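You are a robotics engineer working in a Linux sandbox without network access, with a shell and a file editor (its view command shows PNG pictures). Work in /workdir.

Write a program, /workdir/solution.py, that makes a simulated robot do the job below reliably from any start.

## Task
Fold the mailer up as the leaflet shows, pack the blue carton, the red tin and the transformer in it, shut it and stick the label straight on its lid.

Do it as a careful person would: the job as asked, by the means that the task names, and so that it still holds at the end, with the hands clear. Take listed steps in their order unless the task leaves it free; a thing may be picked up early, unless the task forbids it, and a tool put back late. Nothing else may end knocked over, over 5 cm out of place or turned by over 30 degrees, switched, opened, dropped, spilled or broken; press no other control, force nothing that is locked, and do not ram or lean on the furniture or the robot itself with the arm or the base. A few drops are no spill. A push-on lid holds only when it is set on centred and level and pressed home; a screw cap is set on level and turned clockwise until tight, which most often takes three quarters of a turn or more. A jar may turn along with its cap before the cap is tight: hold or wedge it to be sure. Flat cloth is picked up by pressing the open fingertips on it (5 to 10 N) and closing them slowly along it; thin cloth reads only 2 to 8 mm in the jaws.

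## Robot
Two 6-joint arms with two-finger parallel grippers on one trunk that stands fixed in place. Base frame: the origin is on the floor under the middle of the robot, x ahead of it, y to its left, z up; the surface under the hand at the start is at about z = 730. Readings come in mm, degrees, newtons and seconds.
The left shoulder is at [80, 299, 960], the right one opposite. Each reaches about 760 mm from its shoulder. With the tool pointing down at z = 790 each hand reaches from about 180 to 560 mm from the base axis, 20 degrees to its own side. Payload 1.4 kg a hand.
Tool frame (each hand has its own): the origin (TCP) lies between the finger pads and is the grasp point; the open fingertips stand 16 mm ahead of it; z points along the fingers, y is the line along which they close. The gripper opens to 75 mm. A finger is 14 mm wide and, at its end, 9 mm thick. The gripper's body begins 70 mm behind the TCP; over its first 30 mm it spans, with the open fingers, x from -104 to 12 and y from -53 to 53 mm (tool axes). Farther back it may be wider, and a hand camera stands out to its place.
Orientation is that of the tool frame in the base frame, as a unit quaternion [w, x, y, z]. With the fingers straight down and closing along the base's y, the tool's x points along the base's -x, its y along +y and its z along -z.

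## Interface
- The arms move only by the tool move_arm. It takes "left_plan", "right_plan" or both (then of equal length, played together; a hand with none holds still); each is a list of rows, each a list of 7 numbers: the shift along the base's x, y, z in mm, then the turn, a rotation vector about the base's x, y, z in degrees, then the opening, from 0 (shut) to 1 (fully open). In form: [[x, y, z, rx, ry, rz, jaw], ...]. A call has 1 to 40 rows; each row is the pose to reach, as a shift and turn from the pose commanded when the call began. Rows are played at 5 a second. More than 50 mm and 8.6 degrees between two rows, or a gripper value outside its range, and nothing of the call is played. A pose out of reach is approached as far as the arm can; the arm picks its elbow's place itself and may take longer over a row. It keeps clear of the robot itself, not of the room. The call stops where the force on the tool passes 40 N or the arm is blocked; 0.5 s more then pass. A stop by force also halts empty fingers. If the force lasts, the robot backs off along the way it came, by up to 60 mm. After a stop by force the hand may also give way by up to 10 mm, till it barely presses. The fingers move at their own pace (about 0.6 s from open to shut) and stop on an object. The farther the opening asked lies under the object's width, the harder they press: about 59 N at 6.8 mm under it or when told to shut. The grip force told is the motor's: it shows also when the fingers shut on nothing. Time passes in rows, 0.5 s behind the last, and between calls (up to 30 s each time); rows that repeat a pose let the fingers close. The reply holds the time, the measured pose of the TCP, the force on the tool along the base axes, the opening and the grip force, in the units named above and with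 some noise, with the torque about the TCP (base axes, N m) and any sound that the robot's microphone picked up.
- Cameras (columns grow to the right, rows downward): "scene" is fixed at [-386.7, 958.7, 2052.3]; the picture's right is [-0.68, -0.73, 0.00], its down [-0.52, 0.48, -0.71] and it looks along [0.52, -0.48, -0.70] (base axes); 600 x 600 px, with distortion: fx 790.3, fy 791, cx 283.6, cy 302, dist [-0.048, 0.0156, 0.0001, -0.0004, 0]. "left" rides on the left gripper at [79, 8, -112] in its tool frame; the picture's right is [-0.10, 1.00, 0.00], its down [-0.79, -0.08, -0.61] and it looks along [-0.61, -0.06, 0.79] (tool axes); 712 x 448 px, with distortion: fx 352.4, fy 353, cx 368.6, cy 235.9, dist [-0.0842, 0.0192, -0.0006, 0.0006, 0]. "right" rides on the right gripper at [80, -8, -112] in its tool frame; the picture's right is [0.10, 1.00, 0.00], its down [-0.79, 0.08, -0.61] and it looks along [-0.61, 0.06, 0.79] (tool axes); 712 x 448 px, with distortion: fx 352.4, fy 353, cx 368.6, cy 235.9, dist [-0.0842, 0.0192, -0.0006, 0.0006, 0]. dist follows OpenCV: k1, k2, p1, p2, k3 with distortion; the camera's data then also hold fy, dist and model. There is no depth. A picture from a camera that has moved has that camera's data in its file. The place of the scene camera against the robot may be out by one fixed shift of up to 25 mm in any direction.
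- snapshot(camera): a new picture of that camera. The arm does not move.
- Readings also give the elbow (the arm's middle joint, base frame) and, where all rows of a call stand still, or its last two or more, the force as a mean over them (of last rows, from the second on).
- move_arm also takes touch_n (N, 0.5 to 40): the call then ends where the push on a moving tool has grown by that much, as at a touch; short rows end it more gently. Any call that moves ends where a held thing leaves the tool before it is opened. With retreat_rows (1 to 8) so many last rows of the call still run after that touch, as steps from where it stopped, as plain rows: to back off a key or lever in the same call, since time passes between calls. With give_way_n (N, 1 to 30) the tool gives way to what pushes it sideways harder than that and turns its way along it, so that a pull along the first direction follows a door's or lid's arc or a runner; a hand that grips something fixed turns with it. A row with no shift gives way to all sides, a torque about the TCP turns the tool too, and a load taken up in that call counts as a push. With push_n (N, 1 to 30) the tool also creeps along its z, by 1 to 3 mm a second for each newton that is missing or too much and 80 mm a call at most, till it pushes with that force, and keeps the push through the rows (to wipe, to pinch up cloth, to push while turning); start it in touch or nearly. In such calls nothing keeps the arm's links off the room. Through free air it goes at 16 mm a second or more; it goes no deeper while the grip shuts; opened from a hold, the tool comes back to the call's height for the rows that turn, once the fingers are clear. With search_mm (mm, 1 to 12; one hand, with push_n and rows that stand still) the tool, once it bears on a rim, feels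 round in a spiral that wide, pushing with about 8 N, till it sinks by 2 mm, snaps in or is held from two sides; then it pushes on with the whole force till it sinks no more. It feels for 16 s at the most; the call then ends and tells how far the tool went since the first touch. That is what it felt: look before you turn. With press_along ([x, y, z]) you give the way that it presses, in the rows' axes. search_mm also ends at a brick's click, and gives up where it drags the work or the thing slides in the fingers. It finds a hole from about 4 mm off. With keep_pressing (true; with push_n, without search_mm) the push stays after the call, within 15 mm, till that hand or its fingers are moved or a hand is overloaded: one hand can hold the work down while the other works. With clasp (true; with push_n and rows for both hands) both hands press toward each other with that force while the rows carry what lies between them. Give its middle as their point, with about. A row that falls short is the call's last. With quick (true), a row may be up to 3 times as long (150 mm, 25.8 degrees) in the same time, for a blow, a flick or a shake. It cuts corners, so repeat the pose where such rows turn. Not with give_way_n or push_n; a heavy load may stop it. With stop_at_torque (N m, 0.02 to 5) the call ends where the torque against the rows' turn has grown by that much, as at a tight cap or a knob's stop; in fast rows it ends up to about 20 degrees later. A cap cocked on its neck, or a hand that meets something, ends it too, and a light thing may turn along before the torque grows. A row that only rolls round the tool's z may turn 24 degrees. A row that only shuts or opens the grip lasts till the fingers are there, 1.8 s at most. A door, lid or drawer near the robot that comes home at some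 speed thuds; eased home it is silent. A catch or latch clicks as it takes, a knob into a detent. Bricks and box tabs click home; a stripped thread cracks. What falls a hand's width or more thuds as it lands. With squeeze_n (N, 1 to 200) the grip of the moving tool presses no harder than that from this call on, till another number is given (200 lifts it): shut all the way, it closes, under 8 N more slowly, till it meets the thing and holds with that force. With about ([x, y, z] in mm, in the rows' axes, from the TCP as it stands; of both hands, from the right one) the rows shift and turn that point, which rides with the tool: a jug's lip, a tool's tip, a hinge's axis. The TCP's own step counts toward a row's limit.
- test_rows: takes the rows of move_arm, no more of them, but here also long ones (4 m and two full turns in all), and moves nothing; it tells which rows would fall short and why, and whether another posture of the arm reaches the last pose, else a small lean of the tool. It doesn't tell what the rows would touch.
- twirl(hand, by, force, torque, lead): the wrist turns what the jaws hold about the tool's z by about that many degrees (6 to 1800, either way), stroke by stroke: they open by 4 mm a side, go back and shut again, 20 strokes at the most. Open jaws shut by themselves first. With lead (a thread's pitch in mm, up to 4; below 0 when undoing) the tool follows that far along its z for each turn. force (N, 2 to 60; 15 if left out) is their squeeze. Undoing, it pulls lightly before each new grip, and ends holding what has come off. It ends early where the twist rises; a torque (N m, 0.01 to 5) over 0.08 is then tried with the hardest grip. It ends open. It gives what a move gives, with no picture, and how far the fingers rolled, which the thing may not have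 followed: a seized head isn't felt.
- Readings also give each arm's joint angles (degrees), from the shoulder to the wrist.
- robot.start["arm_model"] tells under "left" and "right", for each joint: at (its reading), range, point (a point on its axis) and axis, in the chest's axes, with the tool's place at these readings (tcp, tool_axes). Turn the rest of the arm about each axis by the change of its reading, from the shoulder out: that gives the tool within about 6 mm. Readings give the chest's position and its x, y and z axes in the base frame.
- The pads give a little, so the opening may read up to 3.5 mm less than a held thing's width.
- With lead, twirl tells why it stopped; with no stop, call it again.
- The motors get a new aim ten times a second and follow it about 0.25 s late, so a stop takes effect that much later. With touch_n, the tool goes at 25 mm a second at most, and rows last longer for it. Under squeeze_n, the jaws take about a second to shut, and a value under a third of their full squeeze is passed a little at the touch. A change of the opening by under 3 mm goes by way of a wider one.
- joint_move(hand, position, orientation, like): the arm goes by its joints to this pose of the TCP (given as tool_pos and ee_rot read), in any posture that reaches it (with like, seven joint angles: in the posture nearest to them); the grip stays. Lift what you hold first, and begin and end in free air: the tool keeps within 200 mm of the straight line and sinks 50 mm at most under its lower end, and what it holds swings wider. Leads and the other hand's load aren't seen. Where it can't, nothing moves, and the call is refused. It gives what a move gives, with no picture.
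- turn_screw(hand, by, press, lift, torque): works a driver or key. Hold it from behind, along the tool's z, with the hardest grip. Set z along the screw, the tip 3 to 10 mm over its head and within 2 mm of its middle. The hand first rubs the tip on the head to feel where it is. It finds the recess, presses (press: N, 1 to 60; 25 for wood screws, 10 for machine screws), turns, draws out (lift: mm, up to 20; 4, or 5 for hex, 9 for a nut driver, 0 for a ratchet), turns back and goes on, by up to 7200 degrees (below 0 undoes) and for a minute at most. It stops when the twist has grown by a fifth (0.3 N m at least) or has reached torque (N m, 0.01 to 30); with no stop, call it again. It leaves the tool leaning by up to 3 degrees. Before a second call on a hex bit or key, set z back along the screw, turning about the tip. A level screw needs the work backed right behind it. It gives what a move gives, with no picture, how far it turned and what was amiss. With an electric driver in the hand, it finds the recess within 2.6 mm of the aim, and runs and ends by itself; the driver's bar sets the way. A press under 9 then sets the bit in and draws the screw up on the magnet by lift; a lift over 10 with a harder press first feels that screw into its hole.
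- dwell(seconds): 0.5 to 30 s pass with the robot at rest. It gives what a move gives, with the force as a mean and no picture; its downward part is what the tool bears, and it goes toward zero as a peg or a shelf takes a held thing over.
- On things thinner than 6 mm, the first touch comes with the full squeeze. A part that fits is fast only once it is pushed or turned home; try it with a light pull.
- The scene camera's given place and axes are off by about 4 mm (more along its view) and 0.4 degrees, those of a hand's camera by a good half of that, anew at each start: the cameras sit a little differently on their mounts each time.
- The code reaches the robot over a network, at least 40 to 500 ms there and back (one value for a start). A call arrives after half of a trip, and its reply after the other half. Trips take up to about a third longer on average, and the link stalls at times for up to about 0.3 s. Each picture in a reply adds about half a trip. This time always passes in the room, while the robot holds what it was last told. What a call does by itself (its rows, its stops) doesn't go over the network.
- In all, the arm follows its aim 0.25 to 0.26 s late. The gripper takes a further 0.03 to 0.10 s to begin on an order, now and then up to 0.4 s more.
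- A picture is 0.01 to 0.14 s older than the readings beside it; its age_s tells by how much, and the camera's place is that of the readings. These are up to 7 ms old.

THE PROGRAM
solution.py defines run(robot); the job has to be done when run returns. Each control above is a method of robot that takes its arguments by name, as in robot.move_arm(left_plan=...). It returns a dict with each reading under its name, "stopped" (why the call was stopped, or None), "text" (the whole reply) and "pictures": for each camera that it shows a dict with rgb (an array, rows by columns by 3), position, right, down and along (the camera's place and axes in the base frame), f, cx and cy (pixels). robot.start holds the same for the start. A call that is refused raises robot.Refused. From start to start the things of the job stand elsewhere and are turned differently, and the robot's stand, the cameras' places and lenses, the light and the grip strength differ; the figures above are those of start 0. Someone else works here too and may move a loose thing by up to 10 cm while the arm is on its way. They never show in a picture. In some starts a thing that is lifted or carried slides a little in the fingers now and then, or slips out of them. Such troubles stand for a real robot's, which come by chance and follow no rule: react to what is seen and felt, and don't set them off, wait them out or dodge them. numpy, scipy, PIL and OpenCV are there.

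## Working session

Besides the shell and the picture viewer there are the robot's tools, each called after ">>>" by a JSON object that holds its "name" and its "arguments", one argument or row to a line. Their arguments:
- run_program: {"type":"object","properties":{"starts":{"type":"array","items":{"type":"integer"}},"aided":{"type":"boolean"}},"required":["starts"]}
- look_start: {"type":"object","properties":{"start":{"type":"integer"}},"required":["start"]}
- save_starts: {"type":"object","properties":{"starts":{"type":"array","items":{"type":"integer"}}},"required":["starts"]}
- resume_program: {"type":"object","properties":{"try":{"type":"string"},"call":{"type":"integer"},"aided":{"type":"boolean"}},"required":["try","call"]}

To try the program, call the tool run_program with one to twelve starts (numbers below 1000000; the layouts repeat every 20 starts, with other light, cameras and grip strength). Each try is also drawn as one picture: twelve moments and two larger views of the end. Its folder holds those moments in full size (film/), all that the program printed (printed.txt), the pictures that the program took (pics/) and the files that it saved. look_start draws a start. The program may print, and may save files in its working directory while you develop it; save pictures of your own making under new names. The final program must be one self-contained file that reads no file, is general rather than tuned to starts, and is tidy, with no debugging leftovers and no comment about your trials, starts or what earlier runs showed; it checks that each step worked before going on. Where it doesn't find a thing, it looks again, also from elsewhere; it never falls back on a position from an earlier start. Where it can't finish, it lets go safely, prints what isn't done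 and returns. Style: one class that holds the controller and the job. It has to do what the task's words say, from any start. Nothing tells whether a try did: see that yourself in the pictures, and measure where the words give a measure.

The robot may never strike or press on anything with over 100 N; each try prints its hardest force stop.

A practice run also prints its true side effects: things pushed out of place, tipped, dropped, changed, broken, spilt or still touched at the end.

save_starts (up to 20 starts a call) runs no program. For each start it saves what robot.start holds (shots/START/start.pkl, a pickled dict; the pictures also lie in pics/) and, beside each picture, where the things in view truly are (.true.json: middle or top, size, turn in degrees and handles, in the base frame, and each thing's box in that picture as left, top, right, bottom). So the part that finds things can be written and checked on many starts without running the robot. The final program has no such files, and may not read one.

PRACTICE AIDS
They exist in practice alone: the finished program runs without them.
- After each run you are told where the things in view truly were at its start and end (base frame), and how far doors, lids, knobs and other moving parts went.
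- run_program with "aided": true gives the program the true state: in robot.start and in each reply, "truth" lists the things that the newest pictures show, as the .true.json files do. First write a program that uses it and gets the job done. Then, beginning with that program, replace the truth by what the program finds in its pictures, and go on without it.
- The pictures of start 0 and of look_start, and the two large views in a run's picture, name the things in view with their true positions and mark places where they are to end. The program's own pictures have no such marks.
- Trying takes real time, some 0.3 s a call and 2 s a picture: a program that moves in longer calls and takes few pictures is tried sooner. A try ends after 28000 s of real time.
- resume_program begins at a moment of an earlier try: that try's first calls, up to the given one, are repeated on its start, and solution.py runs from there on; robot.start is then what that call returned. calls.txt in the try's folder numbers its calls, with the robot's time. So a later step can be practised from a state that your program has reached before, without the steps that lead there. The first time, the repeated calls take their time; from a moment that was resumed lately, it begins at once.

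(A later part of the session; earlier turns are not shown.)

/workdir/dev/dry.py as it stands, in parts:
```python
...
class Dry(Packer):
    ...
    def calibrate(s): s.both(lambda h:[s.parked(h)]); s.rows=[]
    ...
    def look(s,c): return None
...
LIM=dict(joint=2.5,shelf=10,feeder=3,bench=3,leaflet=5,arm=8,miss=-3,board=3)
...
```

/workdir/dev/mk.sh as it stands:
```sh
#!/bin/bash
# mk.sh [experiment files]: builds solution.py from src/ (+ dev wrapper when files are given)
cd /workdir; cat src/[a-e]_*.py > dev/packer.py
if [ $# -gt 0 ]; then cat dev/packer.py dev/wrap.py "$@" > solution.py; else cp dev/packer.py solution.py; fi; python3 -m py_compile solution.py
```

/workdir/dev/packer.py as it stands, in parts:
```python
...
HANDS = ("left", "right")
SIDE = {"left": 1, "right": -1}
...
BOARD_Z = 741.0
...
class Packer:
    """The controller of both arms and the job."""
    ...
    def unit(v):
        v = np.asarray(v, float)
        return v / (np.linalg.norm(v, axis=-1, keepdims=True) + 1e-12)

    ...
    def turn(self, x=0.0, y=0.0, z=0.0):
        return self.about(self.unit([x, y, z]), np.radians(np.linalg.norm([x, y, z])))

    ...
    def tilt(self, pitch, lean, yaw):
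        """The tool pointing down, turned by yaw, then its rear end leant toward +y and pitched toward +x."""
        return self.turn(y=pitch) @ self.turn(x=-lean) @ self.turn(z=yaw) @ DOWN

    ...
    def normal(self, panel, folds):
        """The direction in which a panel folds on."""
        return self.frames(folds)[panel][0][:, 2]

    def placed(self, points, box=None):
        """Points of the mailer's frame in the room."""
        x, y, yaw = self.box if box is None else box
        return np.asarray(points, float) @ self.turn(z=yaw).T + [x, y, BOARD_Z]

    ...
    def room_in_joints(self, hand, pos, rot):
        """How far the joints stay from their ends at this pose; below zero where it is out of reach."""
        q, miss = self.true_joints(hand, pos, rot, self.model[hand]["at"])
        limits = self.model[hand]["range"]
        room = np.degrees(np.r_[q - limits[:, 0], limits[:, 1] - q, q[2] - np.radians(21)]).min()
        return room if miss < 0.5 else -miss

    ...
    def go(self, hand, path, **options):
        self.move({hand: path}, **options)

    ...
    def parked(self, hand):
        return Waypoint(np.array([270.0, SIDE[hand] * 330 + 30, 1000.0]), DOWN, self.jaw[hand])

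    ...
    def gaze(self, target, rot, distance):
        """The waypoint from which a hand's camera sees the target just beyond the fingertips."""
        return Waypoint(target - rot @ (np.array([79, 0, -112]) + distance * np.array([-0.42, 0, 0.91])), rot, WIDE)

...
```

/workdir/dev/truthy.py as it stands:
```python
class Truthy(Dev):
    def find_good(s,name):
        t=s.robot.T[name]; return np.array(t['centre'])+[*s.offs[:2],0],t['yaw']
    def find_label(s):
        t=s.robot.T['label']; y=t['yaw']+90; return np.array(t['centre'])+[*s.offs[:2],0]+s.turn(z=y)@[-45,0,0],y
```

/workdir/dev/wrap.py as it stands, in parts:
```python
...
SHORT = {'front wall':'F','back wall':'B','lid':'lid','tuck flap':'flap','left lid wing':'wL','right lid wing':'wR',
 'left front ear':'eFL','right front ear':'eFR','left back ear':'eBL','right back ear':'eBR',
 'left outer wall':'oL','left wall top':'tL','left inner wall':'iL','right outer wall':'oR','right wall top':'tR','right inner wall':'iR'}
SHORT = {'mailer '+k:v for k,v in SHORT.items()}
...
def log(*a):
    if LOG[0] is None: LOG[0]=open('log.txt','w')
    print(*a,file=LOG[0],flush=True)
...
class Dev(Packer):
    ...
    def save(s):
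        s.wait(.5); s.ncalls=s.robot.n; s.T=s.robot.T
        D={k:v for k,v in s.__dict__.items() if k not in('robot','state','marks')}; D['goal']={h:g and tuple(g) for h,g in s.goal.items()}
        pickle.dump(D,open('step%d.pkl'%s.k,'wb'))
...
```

>>> {"name": "run_program", "arguments": {
  "starts": [0,3,5,6,9,13],
  "aided": true
}}

```text
start 0: the program ran to its end; ended at 285 s after 100 calls; force stops 0; side effects: spares box is still touched; picture: runs/090_start0/film.png
truly, at the start (base frame, mm): mailer middle [377.0, 174.0, 742.0], turned -91.0 degrees; blue carton middle [608.0, 436.0, 752.0], turned -58.0 degrees; mailer inside top [381.0, 174.0, 744.0], turned -91.0 degrees; red tin middle [494.0, 436.0, 751.0], turned -180.0 degrees; transformer middle [636.0, 305.0, 752.0], turned -98.0 degrees; label middle [542.0, -103.0, 816.0], turned -91.0 degrees; mailer left front ear middle [292.0, 291.0, 742.0], turned to -0.0 degrees (shut 90.0, open 0.0); mailer right front ear middle [289.0, 59.0, 742.0], turned to -0.0 degrees (shut 90.0, open 0.0); mailer right wall top middle [375.0, 19.0, 742.0], turned to -0.0 degrees (shut 90.0, open 0.0); mailer left outer wall middle [379.0, 296.0, 742.0], turned to 0.0 degrees (shut 90.0, open 0.0); mailer right inner wall middle [375.0, -13.0, 742.0], turned to -0.0 degrees (shut 90.0, open 0.0); mailer front wall middle [290.0, 175.0, 742.0], turned to 0.0 degrees (shut 90.0, open 0.0); mailer right outer wall middle [376.0, 51.0, 742.0], turned to 0.0 degrees (shut 90.0, open 0.0); mailer left wall top middle [379.0, 329.0, 742.0], turned to -0.0 degrees (shut 90.0, open 0.0); mailer left inner wall middle [379.0, 361.0, 742.0], turned to -0.0 degrees (shut 90.0, open 0.0); mailer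 left back ear middle [465.0, 289.0, 742.0], turned to 0.0 degrees (shut 90.0, open 0.0)
truly, at the end (base frame, mm): mailer middle [377.0, 177.0, 742.0], turned -89.0 degrees; blue carton middle [608.0, 436.0, 752.0], turned -58.0 degrees; mailer inside top [381.0, 177.0, 744.0], turned -89.0 degrees; red tin middle [494.0, 436.0, 751.0], turned -180.0 degrees; transformer middle [636.0, 305.0, 752.0], turned -98.0 degrees; label middle [542.0, -103.0, 816.0], turned -91.0 degrees; mailer front wall middle [313.0, 176.0, 771.0], turned to 81.0 degrees (shut 90.0, open 0.0); mailer right front ear middle [340.0, 87.0, 774.0], turned to 91.6 degrees (shut 90.0, open 0.0); mailer left front ear middle [312.0, 292.0, 770.0], turned to -0.9 degrees (shut 90.0, open 0.0); mailer left outer wall middle [376.0, 299.0, 743.0], turned to 0.1 degrees (shut 90.0, open 0.0); mailer right back ear middle [427.0, 87.0, 779.0], turned to 88.5 degrees (shut 90.0, open 0.0); mailer right outer wall middle [378.0, 54.0, 743.0], turned to 0.1 degrees (shut 90.0, open 0.0); mailer back wall middle [450.0, 177.0, 768.0], turned to 61.0 degrees (shut 90.0, open 0.0); mailer right wall top middle [378.0, 22.0, 743.0], turned to -0.0 degrees (shut 90.0, open 0.0); mailer left wall top middle [375.0, 332.0, 743.0], turned to 0.6 degrees (shut 90.0, open 0.0); packing board middle [447.0, 173.0, 735.0], turned -91.0 degrees
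truly, parts that move: mailer left front ear turns from 90 (shut) to 0 (open) degrees: -0 at the start, -11.8 to -0 on the way, -0.9 at the end; mailer right front ear turns from 90 (shut) to 0 (open) degrees: -0 at the start, -11.8 to 159.5 on the way, 91.6 at the end; mailer right wall top turns from 90 (shut) to 0 (open) degrees: -0 at the start, -0 to -0 on the way, -0 at the end; mailer left outer wall turns from 90 (shut) to 0 (open) degrees: 0 at the start, -0.9 to 1.6 on the way, 0.1 at the end; mailer right inner wall turns from 90 (shut) to 0 (open) degrees: -0 at the start, -0 to -0 on the way, -0 at the end; mailer front wall turns from 90 (shut) to 0 (open) degrees: 0 at the start, 0 to 142 on the way, 81 at the end; mailer right outer wall turns from 90 (shut) to 0 (open) degrees: 0 at the start, 0 to 0.1 on the way, 0.1 at the end; mailer left wall top turns from 90 (shut) to 0 (open) degrees: -0 at the start, -0 to 0.7 on the way, 0.6 at the end

start 3: the program ran to its end; ended at 120 s after 57 calls; force stops 0; side effects: spares box back is still touched; picture: runs/090_start3/film.png
truly, at the start (base frame, mm): mailer middle [422.0, 54.0, 742.0], turned -89.0 degrees; blue carton middle [658.0, 344.0, 752.0], turned -112.0 degrees; mailer inside top [426.0, 54.0, 744.0], turned -89.0 degrees; red tin middle [689.0, 246.0, 751.0], turned 155.0 degrees; transformer middle [472.0, 356.0, 752.0], turned 133.0 degrees; label middle [595.0, -218.0, 816.0], turned -89.0 degrees; mailer left front ear middle [333.0, 169.0, 742.0], turned to -0.0 degrees (shut 90.0, open 0.0); mailer left inner wall middle [419.0, 241.0, 742.0], turned to -0.0 degrees (shut 90.0, open 0.0); mailer left wall top middle [419.0, 209.0, 742.0], turned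 to -0.0 degrees (shut 90.0, open 0.0); mailer left outer wall middle [420.0, 177.0, 742.0], turned to 0.0 degrees (shut 90.0, open 0.0); mailer front wall middle [334.0, 53.0, 742.0], turned to 0.0 degrees (shut 90.0, open 0.0); mailer left back ear middle [507.0, 172.0, 742.0], turned to 0.0 degrees (shut 90.0, open 0.0); mailer right inner wall middle [425.0, -132.0, 742.0], turned to -0.0 degrees (shut 90.0, open 0.0); mailer right wall top middle [425.0, -100.0, 742.0], turned to -0.0 degrees (shut 90.0, open 0.0); packing board middle [492.0, 56.0, 735.0], turned -89.0 degrees; mailer back wall middle [510.0, 56.0, 742.0], turned to -0.0 degrees (shut 90.0, open 0.0)
truly, at the end (base frame, mm): mailer middle [423.0, 54.0, 747.0], turned -89.0 degrees; blue carton middle [658.0, 344.0, 752.0], turned -112.0 degrees; mailer inside top [427.0, 54.0, 748.0], turned -89.0 degrees; red tin middle [689.0, 246.0, 751.0], turned 155.0 degrees; transformer middle [472.0, 356.0, 752.0], turned 133.0 degrees; label middle [595.0, -218.0, 816.0], turned -89.0 degrees; mailer left back ear middle [507.0, 171.0, 743.0], turned to 0.2 degrees (shut 90.0, open 0.0); mailer back wall middle [511.0, 56.0, 742.0], turned to 4.4 degrees (shut 90.0, open 0.0); packing board middle [492.0, 56.0, 735.0], turned -89.0 degrees; mailer left lid wing middle [596.0, 161.0, 743.0], turned to 0.4 degrees (shut 90.0, open 0.0); mailer left outer wall middle [420.0, 176.0, 747.0], turned to 0.6 degrees (shut 90.0, open 0.0); mailer lid middle [597.0, 57.0, 743.0], turned to 0.4 degrees (shut 90.0, open 0.0); mailer left wall top middle [419.0, 208.0, 748.0], turned to -0.0 degrees (shut 90.0, open 0.0); mailer front wall middle [335.0, 52.0, 754.0], turned to 0.5 degrees (shut 90.0, open 0.0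); mailer left inner wall middle [419.0, 240.0, 748.0], turned to -0.0 degrees (shut 90.0, open 0.0); mailer left front ear middle [334.0, 168.0, 754.0], turned to 0.0 degrees (shut 90.0, open 0.0)
truly, parts that move: mailer left front ear turns from 90 (shut) to 0 (open) degrees: -0 at the start, -0 to -0 on the way, 0 at the end; mailer left inner wall turns from 90 (shut) to 0 (open) degrees: -0 at the start, -0 to -0 on the way, -0 at the end; mailer left wall top turns from 90 (shut) to 0 (open) degrees: -0 at the start, -0 to -0 on the way, -0 at the end; mailer left outer wall turns from 90 (shut) to 0 (open) degrees: 0 at the start, 0 to 1.1 on the way, 0.6 at the end; mailer front wall turns from 90 (shut) to 0 (open) degrees: 0 at the start, 0 to 4.6 on the way, 0.5 at the end; mailer left back ear turns from 90 (shut) to 0 (open) degrees: 0 at the start, 0 to 0.2 on the way, 0.2 at the end; mailer right inner wall turns from 90 (shut) to 0 (open) degrees: -0 at the start, -0 to -0 on the way, -0 at the end; mailer right wall top turns from 90 (shut) to 0 (open) degrees: -0 at the start, -0 to -0 on the way, -0 at the end

start 5: the program ran to its end; ended at 101 s after 49 calls; force stops 0; side effects: spares box back is still touched; picture: runs/090_start5/film.png
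truly, at the start (base frame, mm): mailer middle [324.0, 165.0, 742.0], turned -90.0 degrees; blue carton middle [616.0, 507.0, 751.0], turned 129.0 degrees; mailer inside top [328.0, 165.0, 744.0], turned -90.0 degrees; red tin middle [530.0, 402.0, 751.0], turned -77.0 degrees; transformer middle [606.0, 383.0, 752.0], turned -91.0 degrees; label middle [492.0, -110.0, 816.0], turned -90.0 degrees; mailer right front ear middle [237.0, 49.0, 742.0], turned to -0.0 degrees (shut 90.0, open 0.0); mailer right outer wall middle [324.0, 42.0, 742.0], turned to 0.0 degrees (shut 90.0, open 0.0); mailer right wall top middle [324.0, 10.0, 742.0], turned to -0.0 degrees (shut 90.0, open 0.0); mailer right inner wall middle [324.0, -22.0, 742.0], turned to -0.0 degrees (shut 90.0, open 0.0); mailer right back ear middle [411.0, 49.0, 742.0], turned to 0.0 degrees (shut 90.0, open 0.0); mailer front wall middle [236.0, 165.0, 742.0], turned to 0.0 degrees (shut 90.0, open 0.0); mailer left inner wall middle [324.0, 352.0, 742.0], turned to -0.0 degrees (shut 90.0, open 0.0); mailer left wall top middle [324.0, 320.0, 742.0], turned to -0.0 degrees (shut 90.0, open 0.0); mailer left outer wall middle [324.0, 287.0, 742.0], turned to 0.0 degrees (shut 90.0, open 0.0); packing board middle [394.0, 165.0, 735.0], turned -90.0 degrees
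truly, at the end (base frame, mm): mailer middle [328.0, 165.0, 743.0], turned -90.0 degrees; mailer inside top [332.0, 165.0, 744.0], turned -90.0 degrees; red tin middle [530.0, 402.0, 751.0], turned -77.0 degrees; transformer middle [606.0, 383.0, 752.0], turned -91.0 degrees; label middle [492.0, -110.0, 816.0], turned -90.0 degrees; mailer left back ear middle [413.0, 282.0, 743.0], turned to 0.1 degrees (shut 90.0, open 0.0); mailer front wall middle [240.0, 164.0, 743.0], turned to 0.2 degrees (shut 90.0, open 0.0); mailer back wall middle [416.0, 166.0, 742.0], turned to 0.0 degrees (shut 90.0, open 0.0); packing board middle [394.0, 165.0, 735.0], turned -90.0 degrees; mailer left lid wing middle [503.0, 270.0, 743.0], turned to 0.1 degrees (shut 90.0, open 0.0); mailer left outer wall middle [327.0, 288.0, 743.0], turned to 0.0 degrees (shut 90.0, open 0.0); mailer left front ear middle [240.0, 281.0, 743.0], turned to -0.0 degrees (shut 90.0, open 0.0); mailer lid middle [502.0, 167.0, 742.0], turned to 0.0 degrees (shut 90.0, open 0.0); mailer left wall top middle [326.0, 320.0, 743.0], turned to -0.1 degrees (shut 90.0, open 0.0); mailer right front ear middle [242.0, 48.0, 743.0], turned to -0.0 degrees (shut 90.0, open 0.0); mailer left inner wall middle [326.0, 352.0, 743.0], turned to 0.2 degrees (shut 90.0, open 0.0)
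truly, parts that move: mailer right front ear turns from 90 (shut) to 0 (open) degrees: -0 at the start, -0 to -0 on the way, -0 at the end; mailer right outer wall turns from 90 (shut) to 0 (open) degrees: 0 at the start, -0.1 to 0 on the way, 0 at the end; mailer right wall top turns from 90 (shut) to 0 (open) degrees: -0 at the start, -0.1 to -0 on the way, -0.1 at the end; mailer right inner wall turns from 90 (shut) to 0 (open) degrees: -0 at the start, -0 to 0.1 on the way, 0.1 at the end; mailer right back ear turns from 90 (shut) to 0 (open) degrees: 0 at the start, 0 to 0 on the way, 0 at the end; mailer front wall turns from 90 (shut) to 0 (open) degrees: 0 at the start, 0 to 0.2 on the way, 0.2 at the end; mailer left inner wall turns from 90 (shut) to 0 (open) degrees: -0 at the start, -0 to 0.7 on the way, 0.2 at the end; mailer left wall top turns from 90 (shut) to 0 (open) degrees: -0 at the start, -0.6 to -0 on the way, -0.1 at the end

start 6: the program ran to its end; ended at 123 s after 64 calls; force stops 0; side effects: spares box back is still touched; picture: runs/090_start6/film.png
truly, at the start (base frame, mm): mailer middle [316.0, 61.0, 742.0], turned -90.0 degrees; blue carton middle [512.0, 385.0, 752.0], turned -6.0 degrees; mailer inside top [320.0, 61.0, 744.0], turned -90.0 degrees; red tin middle [590.0, 329.0, 751.0], turned -90.0 degrees; transformer middle [587.0, 255.0, 752.0], turned -58.0 degrees; label middle [486.0, -213.0, 816.0], turned -90.0 degrees; mailer right front ear middle [230.0, -56.0, 742.0], turned to -0.0 degrees (shut 90.0, open 0.0); mailer left inner wall middle [315.0, 247.0, 742.0], turned to 0.0 degrees (shut 90.0, open 0.0); mailer right outer wall middle [317.0, -62.0, 742.0], turned to 0.0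 degrees (shut 90.0, open 0.0); mailer right wall top middle [317.0, -94.0, 742.0], turned to -0.0 degrees (shut 90.0, open 0.0); mailer left wall top middle [315.0, 215.0, 742.0], turned to -0.0 degrees (shut 90.0, open 0.0); mailer right inner wall middle [317.0, -126.0, 742.0], turned to -0.0 degrees (shut 90.0, open 0.0); mailer left outer wall middle [315.0, 183.0, 742.0], turned to -0.0 degrees (shut 90.0, open 0.0); mailer front wall middle [228.0, 60.0, 742.0], turned to 0.0 degrees (shut 90.0, open 0.0); mailer left front ear middle [229.0, 176.0, 742.0], turned to -0.0 degrees (shut 90.0, open 0.0); mailer right back ear middle [403.0, -55.0, 742.0], turned to 0.0 degrees (shut 90.0, open 0.0)
truly, at the end (base frame, mm): mailer middle [318.0, 59.0, 747.0], turned -89.0 degrees; blue carton middle [512.0, 385.0, 752.0], turned -6.0 degrees; mailer inside top [322.0, 59.0, 748.0], turned -89.0 degrees; red tin middle [590.0, 329.0, 751.0], turned -90.0 degrees; transformer middle [587.0, 255.0, 752.0], turned -58.0 degrees; mailer left back ear middle [403.0, 176.0, 743.0], turned to 0.2 degrees (shut 90.0, open 0.0); mailer back wall middle [406.0, 60.0, 742.0], turned to 4.2 degrees (shut 90.0, open 0.0); packing board middle [386.0, 61.0, 735.0], turned -90.0 degrees; mailer left lid wing middle [492.0, 165.0, 743.0], turned to 0.4 degrees (shut 90.0, open 0.0); mailer left outer wall middle [316.0, 182.0, 747.0], turned to 0.6 degrees (shut 90.0, open 0.0); mailer lid middle [492.0, 61.0, 743.0], turned to 0.4 degrees (shut 90.0, open 0.0); mailer left wall top middle [316.0, 214.0, 747.0], turned to -0.4 degrees (shut 90.0, open 0.0); mailer front wall middle [230.0, 58.0, 754.0], turned to 0.6 degrees (shut 90.0, open 0.0); mailer left inner wall middle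 [316.0, 246.0, 748.0], turned to 0.4 degrees (shut 90.0, open 0.0); mailer left front ear middle [230.0, 174.0, 754.0], turned to 0.0 degrees (shut 90.0, open 0.0); mailer tuck flap middle [575.0, 62.0, 743.0], turned to -0.0 degrees (shut 90.0, open 0.0)
truly, parts that move: mailer right front ear turns from 90 (shut) to 0 (open) degrees: -0 at the start, -0 to -0 on the way, -0 at the end; mailer left inner wall turns from 90 (shut) to 0 (open) degrees: 0 at the start, 0 to 0.5 on the way, 0.4 at the end; mailer right outer wall turns from 90 (shut) to 0 (open) degrees: 0 at the start, -0.1 to 0 on the way, -0 at the end; mailer right wall top turns from 90 (shut) to 0 (open) degrees: -0 at the start, -0.2 to -0 on the way, -0.2 at the end; mailer left wall top turns from 90 (shut) to 0 (open) degrees: -0 at the start, -0.4 to -0 on the way, -0.4 at the end; mailer right inner wall turns from 90 (shut) to 0 (open) degrees: -0 at the start, -0 to 0.3 on the way, 0.2 at the end; mailer left outer wall turns from 90 (shut) to 0 (open) degrees: -0 at the start, -0.1 to 1.2 on the way, 0.6 at the end; mailer front wall turns from 90 (shut) to 0 (open) degrees: 0 at the start, 0 to 4.9 on the way, 0.6 at the end

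start 9: the program ran to its end; ended at 450 s after 176 calls; force stops 0; side effects: none; picture: runs/090_start9/film.png
truly, at the start (base frame, mm): mailer middle [324.0, 65.0, 742.0], turned -90.0 degrees; blue carton middle [545.0, 303.0, 752.0], turned 91.0 degrees; mailer inside top [328.0, 65.0, 744.0], turned -90.0 degrees; red tin middle [370.0, 329.0, 751.0], turned -144.0 degrees; transformer middle [545.0, 369.0, 752.0], turned 177.0 degrees; label middle [492.0, -210.0, 816.0], turned -90.0 degrees; mailer right front ear middle [237.0, -51.0, 742.0], turned to -0.0 degrees (shut 90.0, open 0.0); mailer right outer wall middle [324.0, -58.0, 742.0], turned to 0.0 degrees (shut 90.0, open 0.0); mailer right wall top middle [324.0, -90.0, 742.0], turned to -0.0 degrees (shut 90.0, open 0.0); mailer right inner wall middle [324.0, -122.0, 742.0], turned to -0.0 degrees (shut 90.0, open 0.0); mailer left inner wall middle [324.0, 252.0, 742.0], turned to -0.0 degrees (shut 90.0, open 0.0); mailer front wall middle [236.0, 65.0, 742.0], turned to 0.0 degrees (shut 90.0, open 0.0); mailer left wall top middle [324.0, 220.0, 742.0], turned to -0.0 degrees (shut 90.0, open 0.0); mailer right back ear middle [411.0, -51.0, 742.0], turned to 0.0 degrees (shut 90.0, open 0.0); mailer left outer wall middle [324.0, 187.0, 742.0], turned to 0.0 degrees (shut 90.0, open 0.0); packing board middle [394.0, 65.0, 735.0], turned -90.0 degrees
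truly, at the end (base frame, mm): mailer middle [351.0, 59.0, 742.0], turned -89.0 degrees; blue carton middle [545.0, 303.0, 752.0], turned 91.0 degrees; mailer inside top [355.0, 59.0, 744.0], turned -89.0 degrees; red tin middle [370.0, 329.0, 751.0], turned -144.0 degrees; transformer middle [545.0, 369.0, 752.0], turned 177.0 degrees; label middle [492.0, -210.0, 816.0], turned -90.0 degrees; mailer left wall top middle [350.0, 149.0, 800.0], turned to 92.7 degrees (shut 90.0, open 0.0); mailer left lid wing middle [418.0, 164.0, 859.0], turned to -1.3 degrees (shut 90.0, open 0.0); mailer left front ear middle [315.0, 149.0, 772.0], turned to 89.5 degrees (shut 90.0, open 0.0); mailer left inner wall middle [350.0, 145.0, 772.0], turned to 86.6 degrees (shut 90.0, open 0.0); mailer left outer wall middle [349.0, 153.0, 772.0], turned to 89.5 degrees (shut 90.0, open 0.0); mailer left back ear middle [384.0, 150.0, 772.0], turned to 89.5 degrees (shut 90.0, open 0.0); mailer lid middle [419.0, 60.0, 858.0], turned to -0.7 degrees (shut 90.0, open 0.0); mailer front wall middle [290.0, 58.0, 771.0], turned to 86.0 degrees (shut 90.0, open 0.0); mailer tuck flap middle [426.0, 61.0, 940.0], turned to -0.0 degrees (shut 90.0, open 0.0); mailer back wall middle [412.0, 60.0, 772.0], turned to 85.9 degrees (shut 90.0, open 0.0)
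truly, parts that move: mailer right front ear turns from 90 (shut) to 0 (open) degrees: -0 at the start, -14.2 to 162 on the way, 89.5 at the end; mailer right outer wall turns from 90 (shut) to 0 (open) degrees: 0 at the start, -0.1 to 90.5 on the way, 89.5 at the end; mailer right wall top turns from 90 (shut) to 0 (open) degrees: -0 at the start, -0.1 to 98.9 on the way, 87.7 at the end; mailer right inner wall turns from 90 (shut) to 0 (open) degrees: -0 at the start, -0 to 111.4 on the way, 91.6 at the end; mailer left inner wall turns from 90 (shut) to 0 (open) degrees: -0 at the start, -0 to 111.2 on the way, 86.6 at the end; mailer front wall turns from 90 (shut) to 0 (open) degrees: 0 at the start, 0 to 143.1 on the way, 86 at the end; mailer left wall top turns from 90 (shut) to 0 (open) degrees: -0 at the start, -0.5 to 98.4 on the way, 92.7 at the end; mailer right back ear turns from 90 (shut) to 0 (open) degrees: 0 at the start, -0.6 to 160 on the way, 89.5 at the end

start 13: the program ran to its end; ended at 281 s after 109 calls; force stops 0; side effects: spares box is still touched; picture: runs/090_start13/film.png
truly, at the start (base frame, mm): mailer middle [374.0, 115.0, 742.0], turned -90.0 degrees; blue carton middle [670.0, 416.0, 749.0], turned -171.0 degrees; mailer inside top [378.0, 115.0, 744.0], turned -90.0 degrees; red tin middle [514.0, 347.0, 751.0], turned 151.0 degrees; transformer middle [449.0, 460.0, 752.0], turned 171.0 degrees; label middle [542.0, -160.0, 816.0], turned -90.0 degrees; mailer right front ear middle [287.0, -1.0, 742.0], turned to -0.0 degrees (shut 90.0, open 0.0); mailer right outer wall middle [374.0, -8.0, 742.0], turned to 0.0 degrees (shut 90.0, open 0.0); mailer right wall top middle [374.0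, -40.0, 742.0], turned to -0.0 degrees (shut 90.0, open 0.0); mailer front wall middle [286.0, 115.0, 742.0], turned to 0.0 degrees (shut 90.0, open 0.0); mailer right inner wall middle [374.0, -72.0, 742.0], turned to -0.0 degrees (shut 90.0, open 0.0); mailer right back ear middle [461.0, -1.0, 742.0], turned to 0.0 degrees (shut 90.0, open 0.0); mailer left front ear middle [287.0, 231.0, 742.0], turned to -0.0 degrees (shut 90.0, open 0.0); mailer left wall top middle [374.0, 270.0, 742.0], turned to -0.0 degrees (shut 90.0, open 0.0); mailer left inner wall middle [374.0, 302.0, 742.0], turned to -0.0 degrees (shut 90.0, open 0.0); packing board middle [444.0, 115.0, 735.0], turned -90.0 degrees
truly, at the end (base frame, mm): mailer middle [373.0, 119.0, 742.0], turned -89.0 degrees; blue carton middle [671.0, 416.0, 749.0], turned -173.0 degrees; mailer inside top [377.0, 119.0, 744.0], turned -89.0 degrees; red tin middle [514.0, 345.0, 751.0], turned 151.0 degrees; transformer middle [449.0, 460.0, 752.0], turned 171.0 degrees; label middle [542.0, -160.0, 816.0], turned -90.0 degrees; mailer front wall middle [309.0, 118.0, 771.0], turned to 81.2 degrees (shut 90.0, open 0.0); mailer right front ear middle [336.0, 31.0, 774.0], turned to 94.6 degrees (shut 90.0, open 0.0); mailer left front ear middle [307.0, 234.0, 770.0], turned to -0.7 degrees (shut 90.0, open 0.0); mailer right back ear middle [420.0, 29.0, 778.0], turned to 89.1 degrees (shut 90.0, open 0.0); mailer left outer wall middle [371.0, 241.0, 743.0], turned to 0.1 degrees (shut 90.0, open 0.0); mailer right outer wall middle [374.0, -4.0, 742.0], turned to 0.0 degrees (shut 90.0, open 0.0); mailer right wall top middle [375.0, -36.0, 744.0], turned to 23.9 degrees (shut 90.0, open 0.0); mailer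 back wall middle [443.0, 120.0, 769.0], turned to 66.5 degrees (shut 90.0, open 0.0); mailer left wall top middle [370.0, 274.0, 743.0], turned to 1.0 degrees (shut 90.0, open 0.0); packing board middle [444.0, 115.0, 735.0], turned -90.0 degrees
truly, parts that move: mailer right front ear turns from 90 (shut) to 0 (open) degrees: -0 at the start, -11.4 to 165.1 on the way, 94.6 at the end; mailer right outer wall turns from 90 (shut) to 0 (open) degrees: 0 at the start, 0 to 9.8 on the way, 0 at the end; mailer right wall top turns from 90 (shut) to 0 (open) degrees: -0 at the start, -0 to 39.9 on the way, 23.9 at the end; mailer front wall turns from 90 (shut) to 0 (open) degrees: 0 at the start, 0 to 141.8 on the way, 81.2 at the end; mailer right inner wall turns from 90 (shut) to 0 (open) degrees: -0 at the start, -0.5 to 14.9 on the way, -0.5 at the end; mailer right back ear turns from 90 (shut) to 0 (open) degrees: 0 at the start, 0 to 155.6 on the way, 89.1 at the end; mailer left front ear turns from 90 (shut) to 0 (open) degrees: -0 at the start, -11.4 to -0 on the way, -0.7 at the end; mailer left wall top turns from 90 (shut) to 0 (open) degrees: -0 at the start, -0 to 1.2 on the way, 1 at the end
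```

```bash
cd /workdir; L(){ echo "=== $1"; sed -n "/$2/,\$p" runs/090_start$1/log.txt | grep -v "look \|^real" | cut -c1-150; }; L 3 "step 1"; L 6 "step 1"; L 5 "step 1"; L 0 "fold_ear:21 .*eFR"; L 13 "fold_ear:21 .*eFR"; L 9 "fold_ear:21 .*eFR"; sed -n '/step 1/,/lift_floor:18/p' runs/090_start9/log.txt | cut -c1-150
```

```text
=== 3
== step 1 the front wall call 38 clock 77 real 117
#39 hold_down:8 M(422,54,743) y1 t0 l e(-0,-1,1) F(2,0,16) w0.1
#40 hold_down:14 l e(0,-0,1) F(-1,1,17) w0.1
#41 hold_down:14 l e(0,-0,-0) F(-2,2,18) w0.1
#42 lift_floor:12 r e(1,-1,-0) F(1,1,1) w75.1
#43 feel_board:2 r e(1,-1,-0) F(-0,-1,1) w75.1
#44 feel_board:2 r e(0,-1,-1) F(-0,-2,0) w75.1
#45 feel_board:2 r e(0,-1,-0) F(0,0,-0) w75.1
#46 feel_board:3 r e(2,-0,-2) F(-3,-6,8) w75.1
#47 lift_floor:15 M(424,54,757) y1 t14 F=4.6 B=13.5 oL=1.1 r e(-3,2,2) F(-6,-1,-1) w75.1
#48 lift_floor:16 M(422,54,743) y1 t0 F=1 B=-0 r e(-0,-1,-3) F(0,-3,7) w75.1
#49 lift_floor:17 M(423,54,744) y1 t1 F=0.1 B=1 r e(-5,-1,-1) F(-2,1,-3) w75.1
#50 lift_floor:18 M(423,54,747) y1 t4 B=4.3 r e(-7,-1,-6) F(-4,-2,-1) w75.1
#51 lift_floor:19
#52 lift_floor:20 r e(-6,1,-2) F(-3,-2,-0) w75.1
#53 lift_floor:21 r e(1,-1,2) F(2,3,-1) w19.2
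#54 lift_floor:22 r e(1,-1,2) F(3,2,-1) w0.0
FAILED Failed('the front edge could not be lifted') check:783 < raise_front:885 < work:1403 < main:1419 < run:1407
=== 6
== step 1 the front wall call 40 clock 78 real 120
#41 make_room:8 l e(-1,0,-1) F(0,1,1) w0.0 r e(-1,-1,-1) F(0,-0,2) w0.0
#42 make_room:9 M(316,61,743) y0 t0 l e(0,-1,-4) F(-1,-1,27) w0.0 r e(-0,1,-5) F(-1,-1,19) w0.0
#43 make_room:10 M(317,61,743) y0 t0 l e(1,2,1) F(2,1,-1) w0.0 r e(1,-1,1) F(2,1,-2) w0.0
#44 locate:4 l e(1,-1,0) F(-1,-0,-1) w74.8 r e(-0,1,0) F(-1,-0,-1) w74.8
  located [328.   59.7   0.3] err [-1.8 -1.3  0.2] n 437 
#47 hold_down:8 M(317,60,743) y0 t0 l e(-0,-1,1) F(-1,1,19) w0.2
#48 lift_floor:12 r e(0,0,-1) F(0,0,2) w74.8
#49 feel_board:2 r e(-1,-1,-1) F(-0,-0,2) w74.8
#50 feel_board:2 r e(-1,-2,-2) F(0,-1,1) w74.7
#51 feel_board:2 r e(-1,-2,-2) F(2,1,1) w74.7
#52 feel_board:3 r e(-1,-1,-2) F(-1,-2,2) w74.8
#53 lift_floor:15 M(319,60,757) y1 t14 F=4.9 B=14.2 oL=1.2 r e(-6,-1,-0) F(-5,-0,-3) w74.8
   ! #54 right SHORT: row 5 (row 5: the arm would meet the robot's body; short by 6.0 mm and 0.0 degrees)
   ! #55 right SHORT: row 1 (row 1: the arm would meet the robot's body; short by 8.0 mm and 0.0 degrees)
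#55 lift_floor:16 M(317,60,743) y1 t0 F=0.8 B=-0 r e(-2,0,-7) F(1,-1,2) w74.7
#56 lift_floor:17 M(317,60,743) y1 t1 r e(-6,-2,0) F(-3,2,-2) w74.8
#57 lift_floor:18 M(318,59,747) y1 t4 B=4.2 r e(-6,-0,-4) F(-2,-3,-0) w74.8
#58 lift_floor:19
#59 lift_floor:20 r e(-4,-2,-2) F(0,2,1) w74.8
#60 lift_floor:21 r e(1,-0,1) F(0,0,2) w18.9
#61 lift_floor:22 r e(2,1,2) F(1,-0,2) w0.0
FAILED Failed('the front edge could not be lifted') check:783 < raise_front:885 < work:1403 < main:1419 < run:1407
=== 5
== step 1 the front wall call 36 clock 75 real 109
#37 make_room:8 l e(-1,-2,-1) F(1,0,1) w0.0 r e(-1,1,-1) F(-1,-0,2) w0.1
#38 make_room:9 M(324,165,743) y0 t0 l e(3,-1,-4) F(-1,-2,28) w0.0 r e(0,1,-5) F(-1,1,12) w0.1
#39 make_room:10 M(328,165,743) y0 t0 l e(1,-1,-0) F(2,0,-1) w0.0 r e(1,-0,1) F(0,-0,-1) w0.1
#40 locate:4 l e(2,-2,-0) F(-1,-1,-0) w74.4 r e(0,1,2) F(-1,-0,-0) w74.8
  located [315.  165.8   0.9] err [-0.9 -1.   0.6] n 413 
#43 hold_down:8 l e(0,-2,1) F(2,2,17) w0.0
#44 hold_down:14 l e(1,-2,-0) F(-0,1,18) w0.0
#45 lift_floor:12 r e(1,1,-5) F(0,0,1) w74.8
   ! #46 right SHORT: row 1 (row 1: the arm would meet the robot's body; short by 20.0 mm and 0.0 degrees)
#46 feel_board:2 r e(0,0,0) F(-0,-3,0) w74.8
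FAILED Failed('a pose was out of reach') play:360 < move:298 < move:1372 < go:270 < settle:381 < feel_board:813
=== 0
#83 fold_ear:21 F=81 eFR=91.6 r e(-0,-0,2) F(3,2,-1) w0.2
#84 locate:4 r e(0,-1,-0) F(-3,-2,-0) w74.9
  located [383.4 175.4   0.5] err [-0.4 -4.2 -0.6] n 179 front 83 back 60 lid 1
  support 0.82 against {'right front ear': 5}
  support 0.94 against {'right back ear': 5}
#86 crease_side:12 M(377,177,742) y1 t0 r e(0,-0,-2) F(-0,-0,2) w0.1
#87 feel_board:2 r e(1,-1,-2) F(0,0,1) w0.1
#88 feel_board:2 r e(1,-1,-2) F(-1,0,1) w0.1
#89 feel_board:3 r e(-0,-0,-2) F(-0,1,1) w0.1
#90 crease_side:15 r e(-5,-18,-1) F(-0,-1,-1) w0.1
#91 crease_side:16 r e(1,-0,-1) F(1,0,3) w0.1
#92 crease_side:17 r e(-3,-11,-3) F(-2,-2,0) w0.1
#93 crease_side:18 r e(1,1,1) F(2,2,-1) w0.1
#94 raise_side:3 r e(-0,-1,-3) F(-2,-1,1) w0.1
#95 raise_side:4 r e(3,4,1) F(-2,-2,1) w18.2
  support -0.62 against {'right outer': 10, 'right top': 20, 'right inner': 5}
FAILED Failed('the right side did not come up') check:783 < raise_side:1015 < fold_right_side:1078 < work:1403 < main:1419 < run:1407
=== 13
#91 fold_ear:21 eFR=94.6 r e(-2,0,1) F(3,1,-2) w0.0
#92 locate:4 r e(0,-0,1) F(-0,0,-1) w74.7
  located [362.5 114.    0.7] err [-1.1 -3.7 -0.1] n 188 front 83 back 66 lid 2
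  support 0.81 against {'right front ear': 5}
  support 0.94 against {'right back ear': 5}
#94 crease_side:12 r e(1,-0,-2) F(0,0,1) w0.1
#95 feel_board:2 r e(1,-1,-2) F(1,-0,2) w0.1
#96 feel_board:2 r e(1,0,-1) F(-2,-1,0) w0.1
#97 feel_board:2 r e(1,-0,-1) F(-1,-2,1) w0.1
#98 feel_board:3 r e(1,0,-3) F(-1,0,6) w0.1
#99 crease_side:15 oR=7.9 tR=5.7 iR=5.2 r e(-1,-6,-0) F(2,-3,-2) w0.1
#100 crease_side:16 oR=0 tR=0.8 iR=0.9 r e(1,-0,-2) F(-1,-0,6) w0.1
#101 crease_side:17 oR=9.8 tR=39.9 iR=14.9 r e(-1,0,-1) F(-1,-4,1) w0.1
#102 crease_side:18 oR=0 tR=16.6 iR=0.1 r e(1,2,1) F(2,2,-2) w0.1
#103 raise_side:3 tR=14.2 r e(1,5,1) F(-2,-4,2) w0.1
#104 raise_side:4 tR=23.9 r e(4,4,3) F(-0,-2,1) w17.9
  support -0.76 against {'right outer': 10, 'right top': 20, 'right inner': 5}
FAILED Failed('the right side did not come up') check:783 < raise_side:1015 < fold_right_side:1078 < work:1403 < main:1419 < run:1407
=== 9
#99 fold_ear:21 F=81.9 eFR=92.8 r e(-0,1,3) F(0,-0,-3) w0.2
#100 locate:4 r e(2,1,1) F(-1,-0,-1) w74.5
  located [350.2  65.7   0.1] err [-0.6  1.1  0.5] n 183 front 82 back 66 lid 2
  support 0.81 against {'right front ear': 5}
  support 0.93 against {'right back ear': 5}
#102 crease_side:12 r e(0,-0,-1) F(0,0,1) w0.0
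#103 feel_board:2 r e(1,-1,-2) F(0,-0,1) w0.0
#104 feel_board:2 r e(1,-1,-1) F(-1,-1,1) w0.0
#105 feel_board:2 r e(2,-1,-1) F(-0,-0,2) w0.0
#106 feel_board:2 r e(1,-1,-0) F(-2,0,0) w0.0
#107 feel_board:3 r e(0,0,-2) F(-1,-0,11) w0.0
#108 crease_side:15 oR=7.2 tR=6.3 iR=5.7 r e(0,-2,1) F(-0,-6,-1) w0.0
#109 crease_side:16 oR=0.2 tR=1 iR=1.1 r e(-0,0,-2) F(-2,-0,13) w0.0
#110 crease_side:17 M(347,65,742) y0 t0 oR=8.1 tR=47.6 iR=14.6 r e(0,-0,-1) F(-1,-3,0) w0.0
#111 crease_side:18 oR=0.7 tR=22 iR=1.3 r e(1,1,0) F(2,2,-2) w0.0
#112 raise_side:3 r e(0,3,1) F(-1,-3,1) w0.0
#113 raise_side:4 oR=80.9 tR=52.9 iR=10.3 r e(1,1,0) F(0,0,3) w18.0
  support 0.97 against {'right outer': 10, 'right top': 20, 'right inner': 5}
#116 square_walls:7 l e(0,-1,0) F(-0,-1,1) w0.0
#117 square_walls:8 F=89.4 l e(2,-1,1) F(-4,0,0) w0.0
#118 square_walls:9 F=84.7 l e(-1,-0,1) F(-3,0,-2) w0.0
#119 square_walls:10 l e(1,-2,2) F(2,0,-1) w52.2
#120 square_walls:12 M(345,64,743) y2 t0 oR=82.7 iR=8.8 l e(1,-0,1) F(2,0,0) w1.5
#121 fold_right_side:6 oR=90.4 tR=72.3 iR=10.1 r e(1,-1,-1) F(1,0,4) w54.7
#122 latch_side:2 M(346,66,743) y1 t0 F=86.1 eFR=90.3 eBL=-0.3 tR=98.9 iR=56.9 r e(0,-1,-1) F(-2,-2,3) w35.8
#123 latch_side:7 M(347,67,742) y1 t0 eBR=90 tR=68.6 iR=111 r e(-1,-1,-6) F(-4,-6,16) w13.3
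#124 latch_side:9 tR=76.7 iR=104 r e(-1,-1,-6) F(-1,-1,13) w14.8
   ! #125 heard: click, click
#125 latch_side:11 tR=79.7 iR=101 r e(-2,-0,-6) F(-4,-1,19) w14.8
#126 latch_side:14 M(346,67,743) y0 t0 eBL=1.2 r e(1,-2,-1) F(-1,0,1) w25.6
#127 latch_side:16 r e(-2,1,1) F(0,0,-2) w51.5
#128 fold_right_side:8 M(346,67,742) y0 t0 l e(1,0,-0) F(-3,-1,0) w29.4
#129 locate:4 l e(-0,-1,1) F(0,-0,-1) w74.8 r e(1,0,1) F(3,2,-0) w74.3
  located [350.8  65.   -0.4] err [ 0.  -1.6 -0.1] n 353 front 86 back 89 lid -1
  support 0.87 against {'right outer': 55, 'right top': 60, 'right inner': 45}
#132 seat_side:7 B=88.8 r e(1,-1,-1) F(0,0,2) w0.0
#133 seat_side:8 r e(2,-1,-1) F(0,0,1) w0.0
#134 seat_side:8 r e(2,-1,-1) F(-1,-0,1) w0.0
#135 seat_side:8 r e(2,-1,-1) F(-1,-1,1) w0.0
#136 seat_side:9 tR=87.9 iR=92 r e(6,2,2) F(-2,-1,26) w0.0
#137 seat_side:10 oR=89.5 r e(1,-1,2) F(0,1,-1) w0.0
== step 5 the left wall call 138 clock 335 real 582
#139 hold_down:8 r e(1,3,1) F(-1,-0,22) w0.0
#140 fold_ear:15 l e(-1,-2,-2) F(1,1,1) w49.9
#141 fold_ear:17 B=86.1 eBL=162 l e(-3,-2,-1) F(-2,3,2) w0.0
#142 fold_ear:21 l e(1,2,2) F(1,-0,-2) w0.0
#143 fold_ear:15 l e(2,-0,-1) F(-2,-0,2) w34.1
#144 fold_ear:17 eFL=164 eBL=93 l e(4,-0,1) F(2,0,1) w0.0
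#145 fold_ear:21 eFL=93.9 l e(2,1,3) F(-1,-0,-2) w0.0
#146 locate:4 lid=-0.9 l e(-0,-1,1) F(-0,0,-1) w74.9
  located [350.1  67.3  -0.8] err [-0.7  0.8 -0.5] n 178 front 86 back 86 lid -1
  support 0.74 against {'left front ear': 5}
  support 0.86 against {'left back ear': 5}
#148 crease_side:12 l e(0,-0,-1) F(-1,0,2) w0.0
#149 feel_board:2 l e(-0,1,-1) F(0,1,1) w0.0
#150 feel_board:2 l e(-0,0,-1) F(0,0,2) w0.0
#151 feel_board:3 l e(0,1,-3) F(-4,0,14) w0.0
#152 crease_side:15 oL=8.1 tL=5.7 iL=5.1 l e(-1,3,1) F(0,3,-2) w0.0
#153 crease_side:16 tL=0.9 iL=1 l e(-0,2,-3) F(-2,-0,14) w0.0
#154 crease_side:17 tL=44.4 iL=15.1 l e(-1,-0,-0) F(-1,2,1) w0.0
#155 crease_side:18 tL=20.1 iL=2.7 l e(1,-1,0) F(-0,-1,2) w0.0
#156 raise_side:3 oL=0.3 l e(-1,-1,0) F(2,2,-1) w0.0
#157 raise_side:4 oL=80.1 tL=51.9 iL=12.2 l e(-0,0,-0) F(0,1,3) w18.2
  support 1.00 against {'left outer': 10, 'left top': 20, 'left inner': 5}
#160 fold_left_side:6 oL=86.2 tL=76.4 l e(0,2,-1) F(0,-0,3) w54.1
#161 leave_floor:2 wL=-1.3 tL=77.7 r e(-1,1,-1) F(2,3,-1) w0.0
#162 latch_side:2 M(347,68,743) y0 t0 eFL=90 eBL=90 oL=90.4 tL=98.4 iL=58.2 l e(-2,1,-1) F(-2,1,2) w35.1
#163 latch_side:7 M(350,64,742) y1 t0 tL=68.8 iL=111 l e(-3,5,-4) F(-6,5,18) w12.8
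#164 latch_side:9 tL=75.8 iL=104 l e(-3,5,-4) F(-2,2,13) w13.8
   ! #165 heard: click, click
#165 latch_side:11 tL=79.9 iL=100 l e(-4,4,-2) F(-2,2,10) w14.6
#166 latch_side:14 M(351,59,742) y1 t0 l e(0,2,0) F(0,-0,0) w26.1
#167 latch_side:16 l e(1,-0,-0) F(-0,-1,-2) w52.0
#168 locate:4 l e(-0,-0,0) F(0,0,-0) w75.4 r e(0,1,0) F(1,1,-1) w74.9
  located [355.5  59.    1.1] err [-0.3  0.5  0.4] n 405 front 87 back 84 lid 1
  support 0.84 against {'left outer': 55, 'left top': 60, 'left inner': 45}
#171 seat_side:7 l e(1,1,-2) F(-1,0,1) w0.0
#172 seat_side:8 l e(1,1,-1) F(-0,1,-0) w0.0
#173 seat_side:8 l e(2,1,-1) F(-1,1,1) w0.0
#174 seat_side:9 tL=93.8 iL=86.7 l e(6,-1,1) F(-2,-0,27) w0.0
#175 seat_side:10 oL=89.5 tL=92.7 l e(1,1,1) F(0,0,-2) w0.0
== step 1 the front wall call 40 clock 76 real 118
#41 make_room:8 l e(0,-1,-1) F(-0,0,2) w0.0 r e(1,-3,-0) F(0,1,1) w0.1
#42 make_room:9 M(324,65,743) y0 t0 l e(1,-2,-5) F(-1,-2,27) w0.0 r e(1,-0,-4) F(-2,2,18) w0.1
#43 make_room:10 M(325,65,743) y0 t0 l e(1,0,2) F(0,0,-0) w0.0 r e(0,-1,1) F(2,2,-1) w0.1
#44 locate:4 l e(-1,-2,-0) F(-2,-0,-1) w74.9 r e(-2,-0,1) F(1,2,-2) w74.8
#45 look left
#46 look right
  located [328.8  64.1  -0.2] err [-1.  -0.4  0.1] n 462 
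#47 hold_down:8 l e(-1,-2,1) F(-1,2,20) w0.0
#48 lift_floor:12 r e(0,-1,-1) F(0,0,0) w74.8
#49 feel_board:2 r e(1,-1,-0) F(1,-1,2) w74.8
#50 feel_board:2 r e(0,-0,-0) F(-1,-1,1) w74.8
#51 feel_board:2 r e(-0,0,0) F(-1,-1,0) w74.8
#52 feel_board:2 r e(0,0,1) F(-0,0,1) w74.8
#53 feel_board:3 r e(1,-0,-2) F(1,-2,5) w74.6
#54 lift_floor:15 M(327,64,757) y0 t14 F=4.8 B=14.2 oL=1.1 r e(-4,0,1) F(-5,2,-1) w74.9
   ! #55 right SHORT: row 5 (row 5: the arm would meet the robot's body; short by 4.0 mm and 0.0 degrees)
#56 lift_floor:16 M(325,64,743) y0 t0 F=0.9 B=-0 r e(-0,-0,-2) F(0,-3,6) w74.5
#57 lift_floor:17 M(325,64,743) y0 t1 r e(-6,0,1) F(-6,1,-2) w75.0
#58 lift_floor:18 M(383,63,801) y1 t87 F=4.7 B=86.8 r e(-5,-0,-4) F(-5,-2,-1) w75.0
```

```bash
cd /workdir
cat > dev/x_cal.py <<'E'
def main(robot):
    d=Truthy(robot); d.keep_all=1; d.calibrate()
    rng=np.random.default_rng(1)
    for h in HANDS:
        s=SIDE[h]
        for k,(pitch,lean,yaw) in enumerate(((0,22,-90),(0,22,-90),(0,45,-90),(-20,50,-90),(-20,0,0),(-20,0,0),(-20,25,0),(-10,-10,0),(-35,0,0),(0,30,60),(-10,30,85),(-30,32,85),(10,10,30),(0,22,-90))):
            rot=d.tilt(pitch,s*lean,s*yaw)
            for dist in (260,290,230,320):
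                g=d.gaze(d.placed([40,s*60,0]),rot,dist)
                if d.room_in_joints(h,g.pos,g.rot)>3 and g.pos[2]>BOARD_Z+70: break
            else: continue
            pre=g._replace(rot=d.turn(*(7*d.unit(rng.normal(size=3))))@g.rot,pos=g.pos+15*d.unit(rng.normal(size=3)))
            try: d.go(h,[pre,g],hold=1); d.look(h)
            except Packer.Failed as e: log(k,e)
        d.go(h,[d.parked(h)])
    d.save()
E
dev/mk.sh dev/truthy.py dev/x_cal.py
```

```text
(no output)
```

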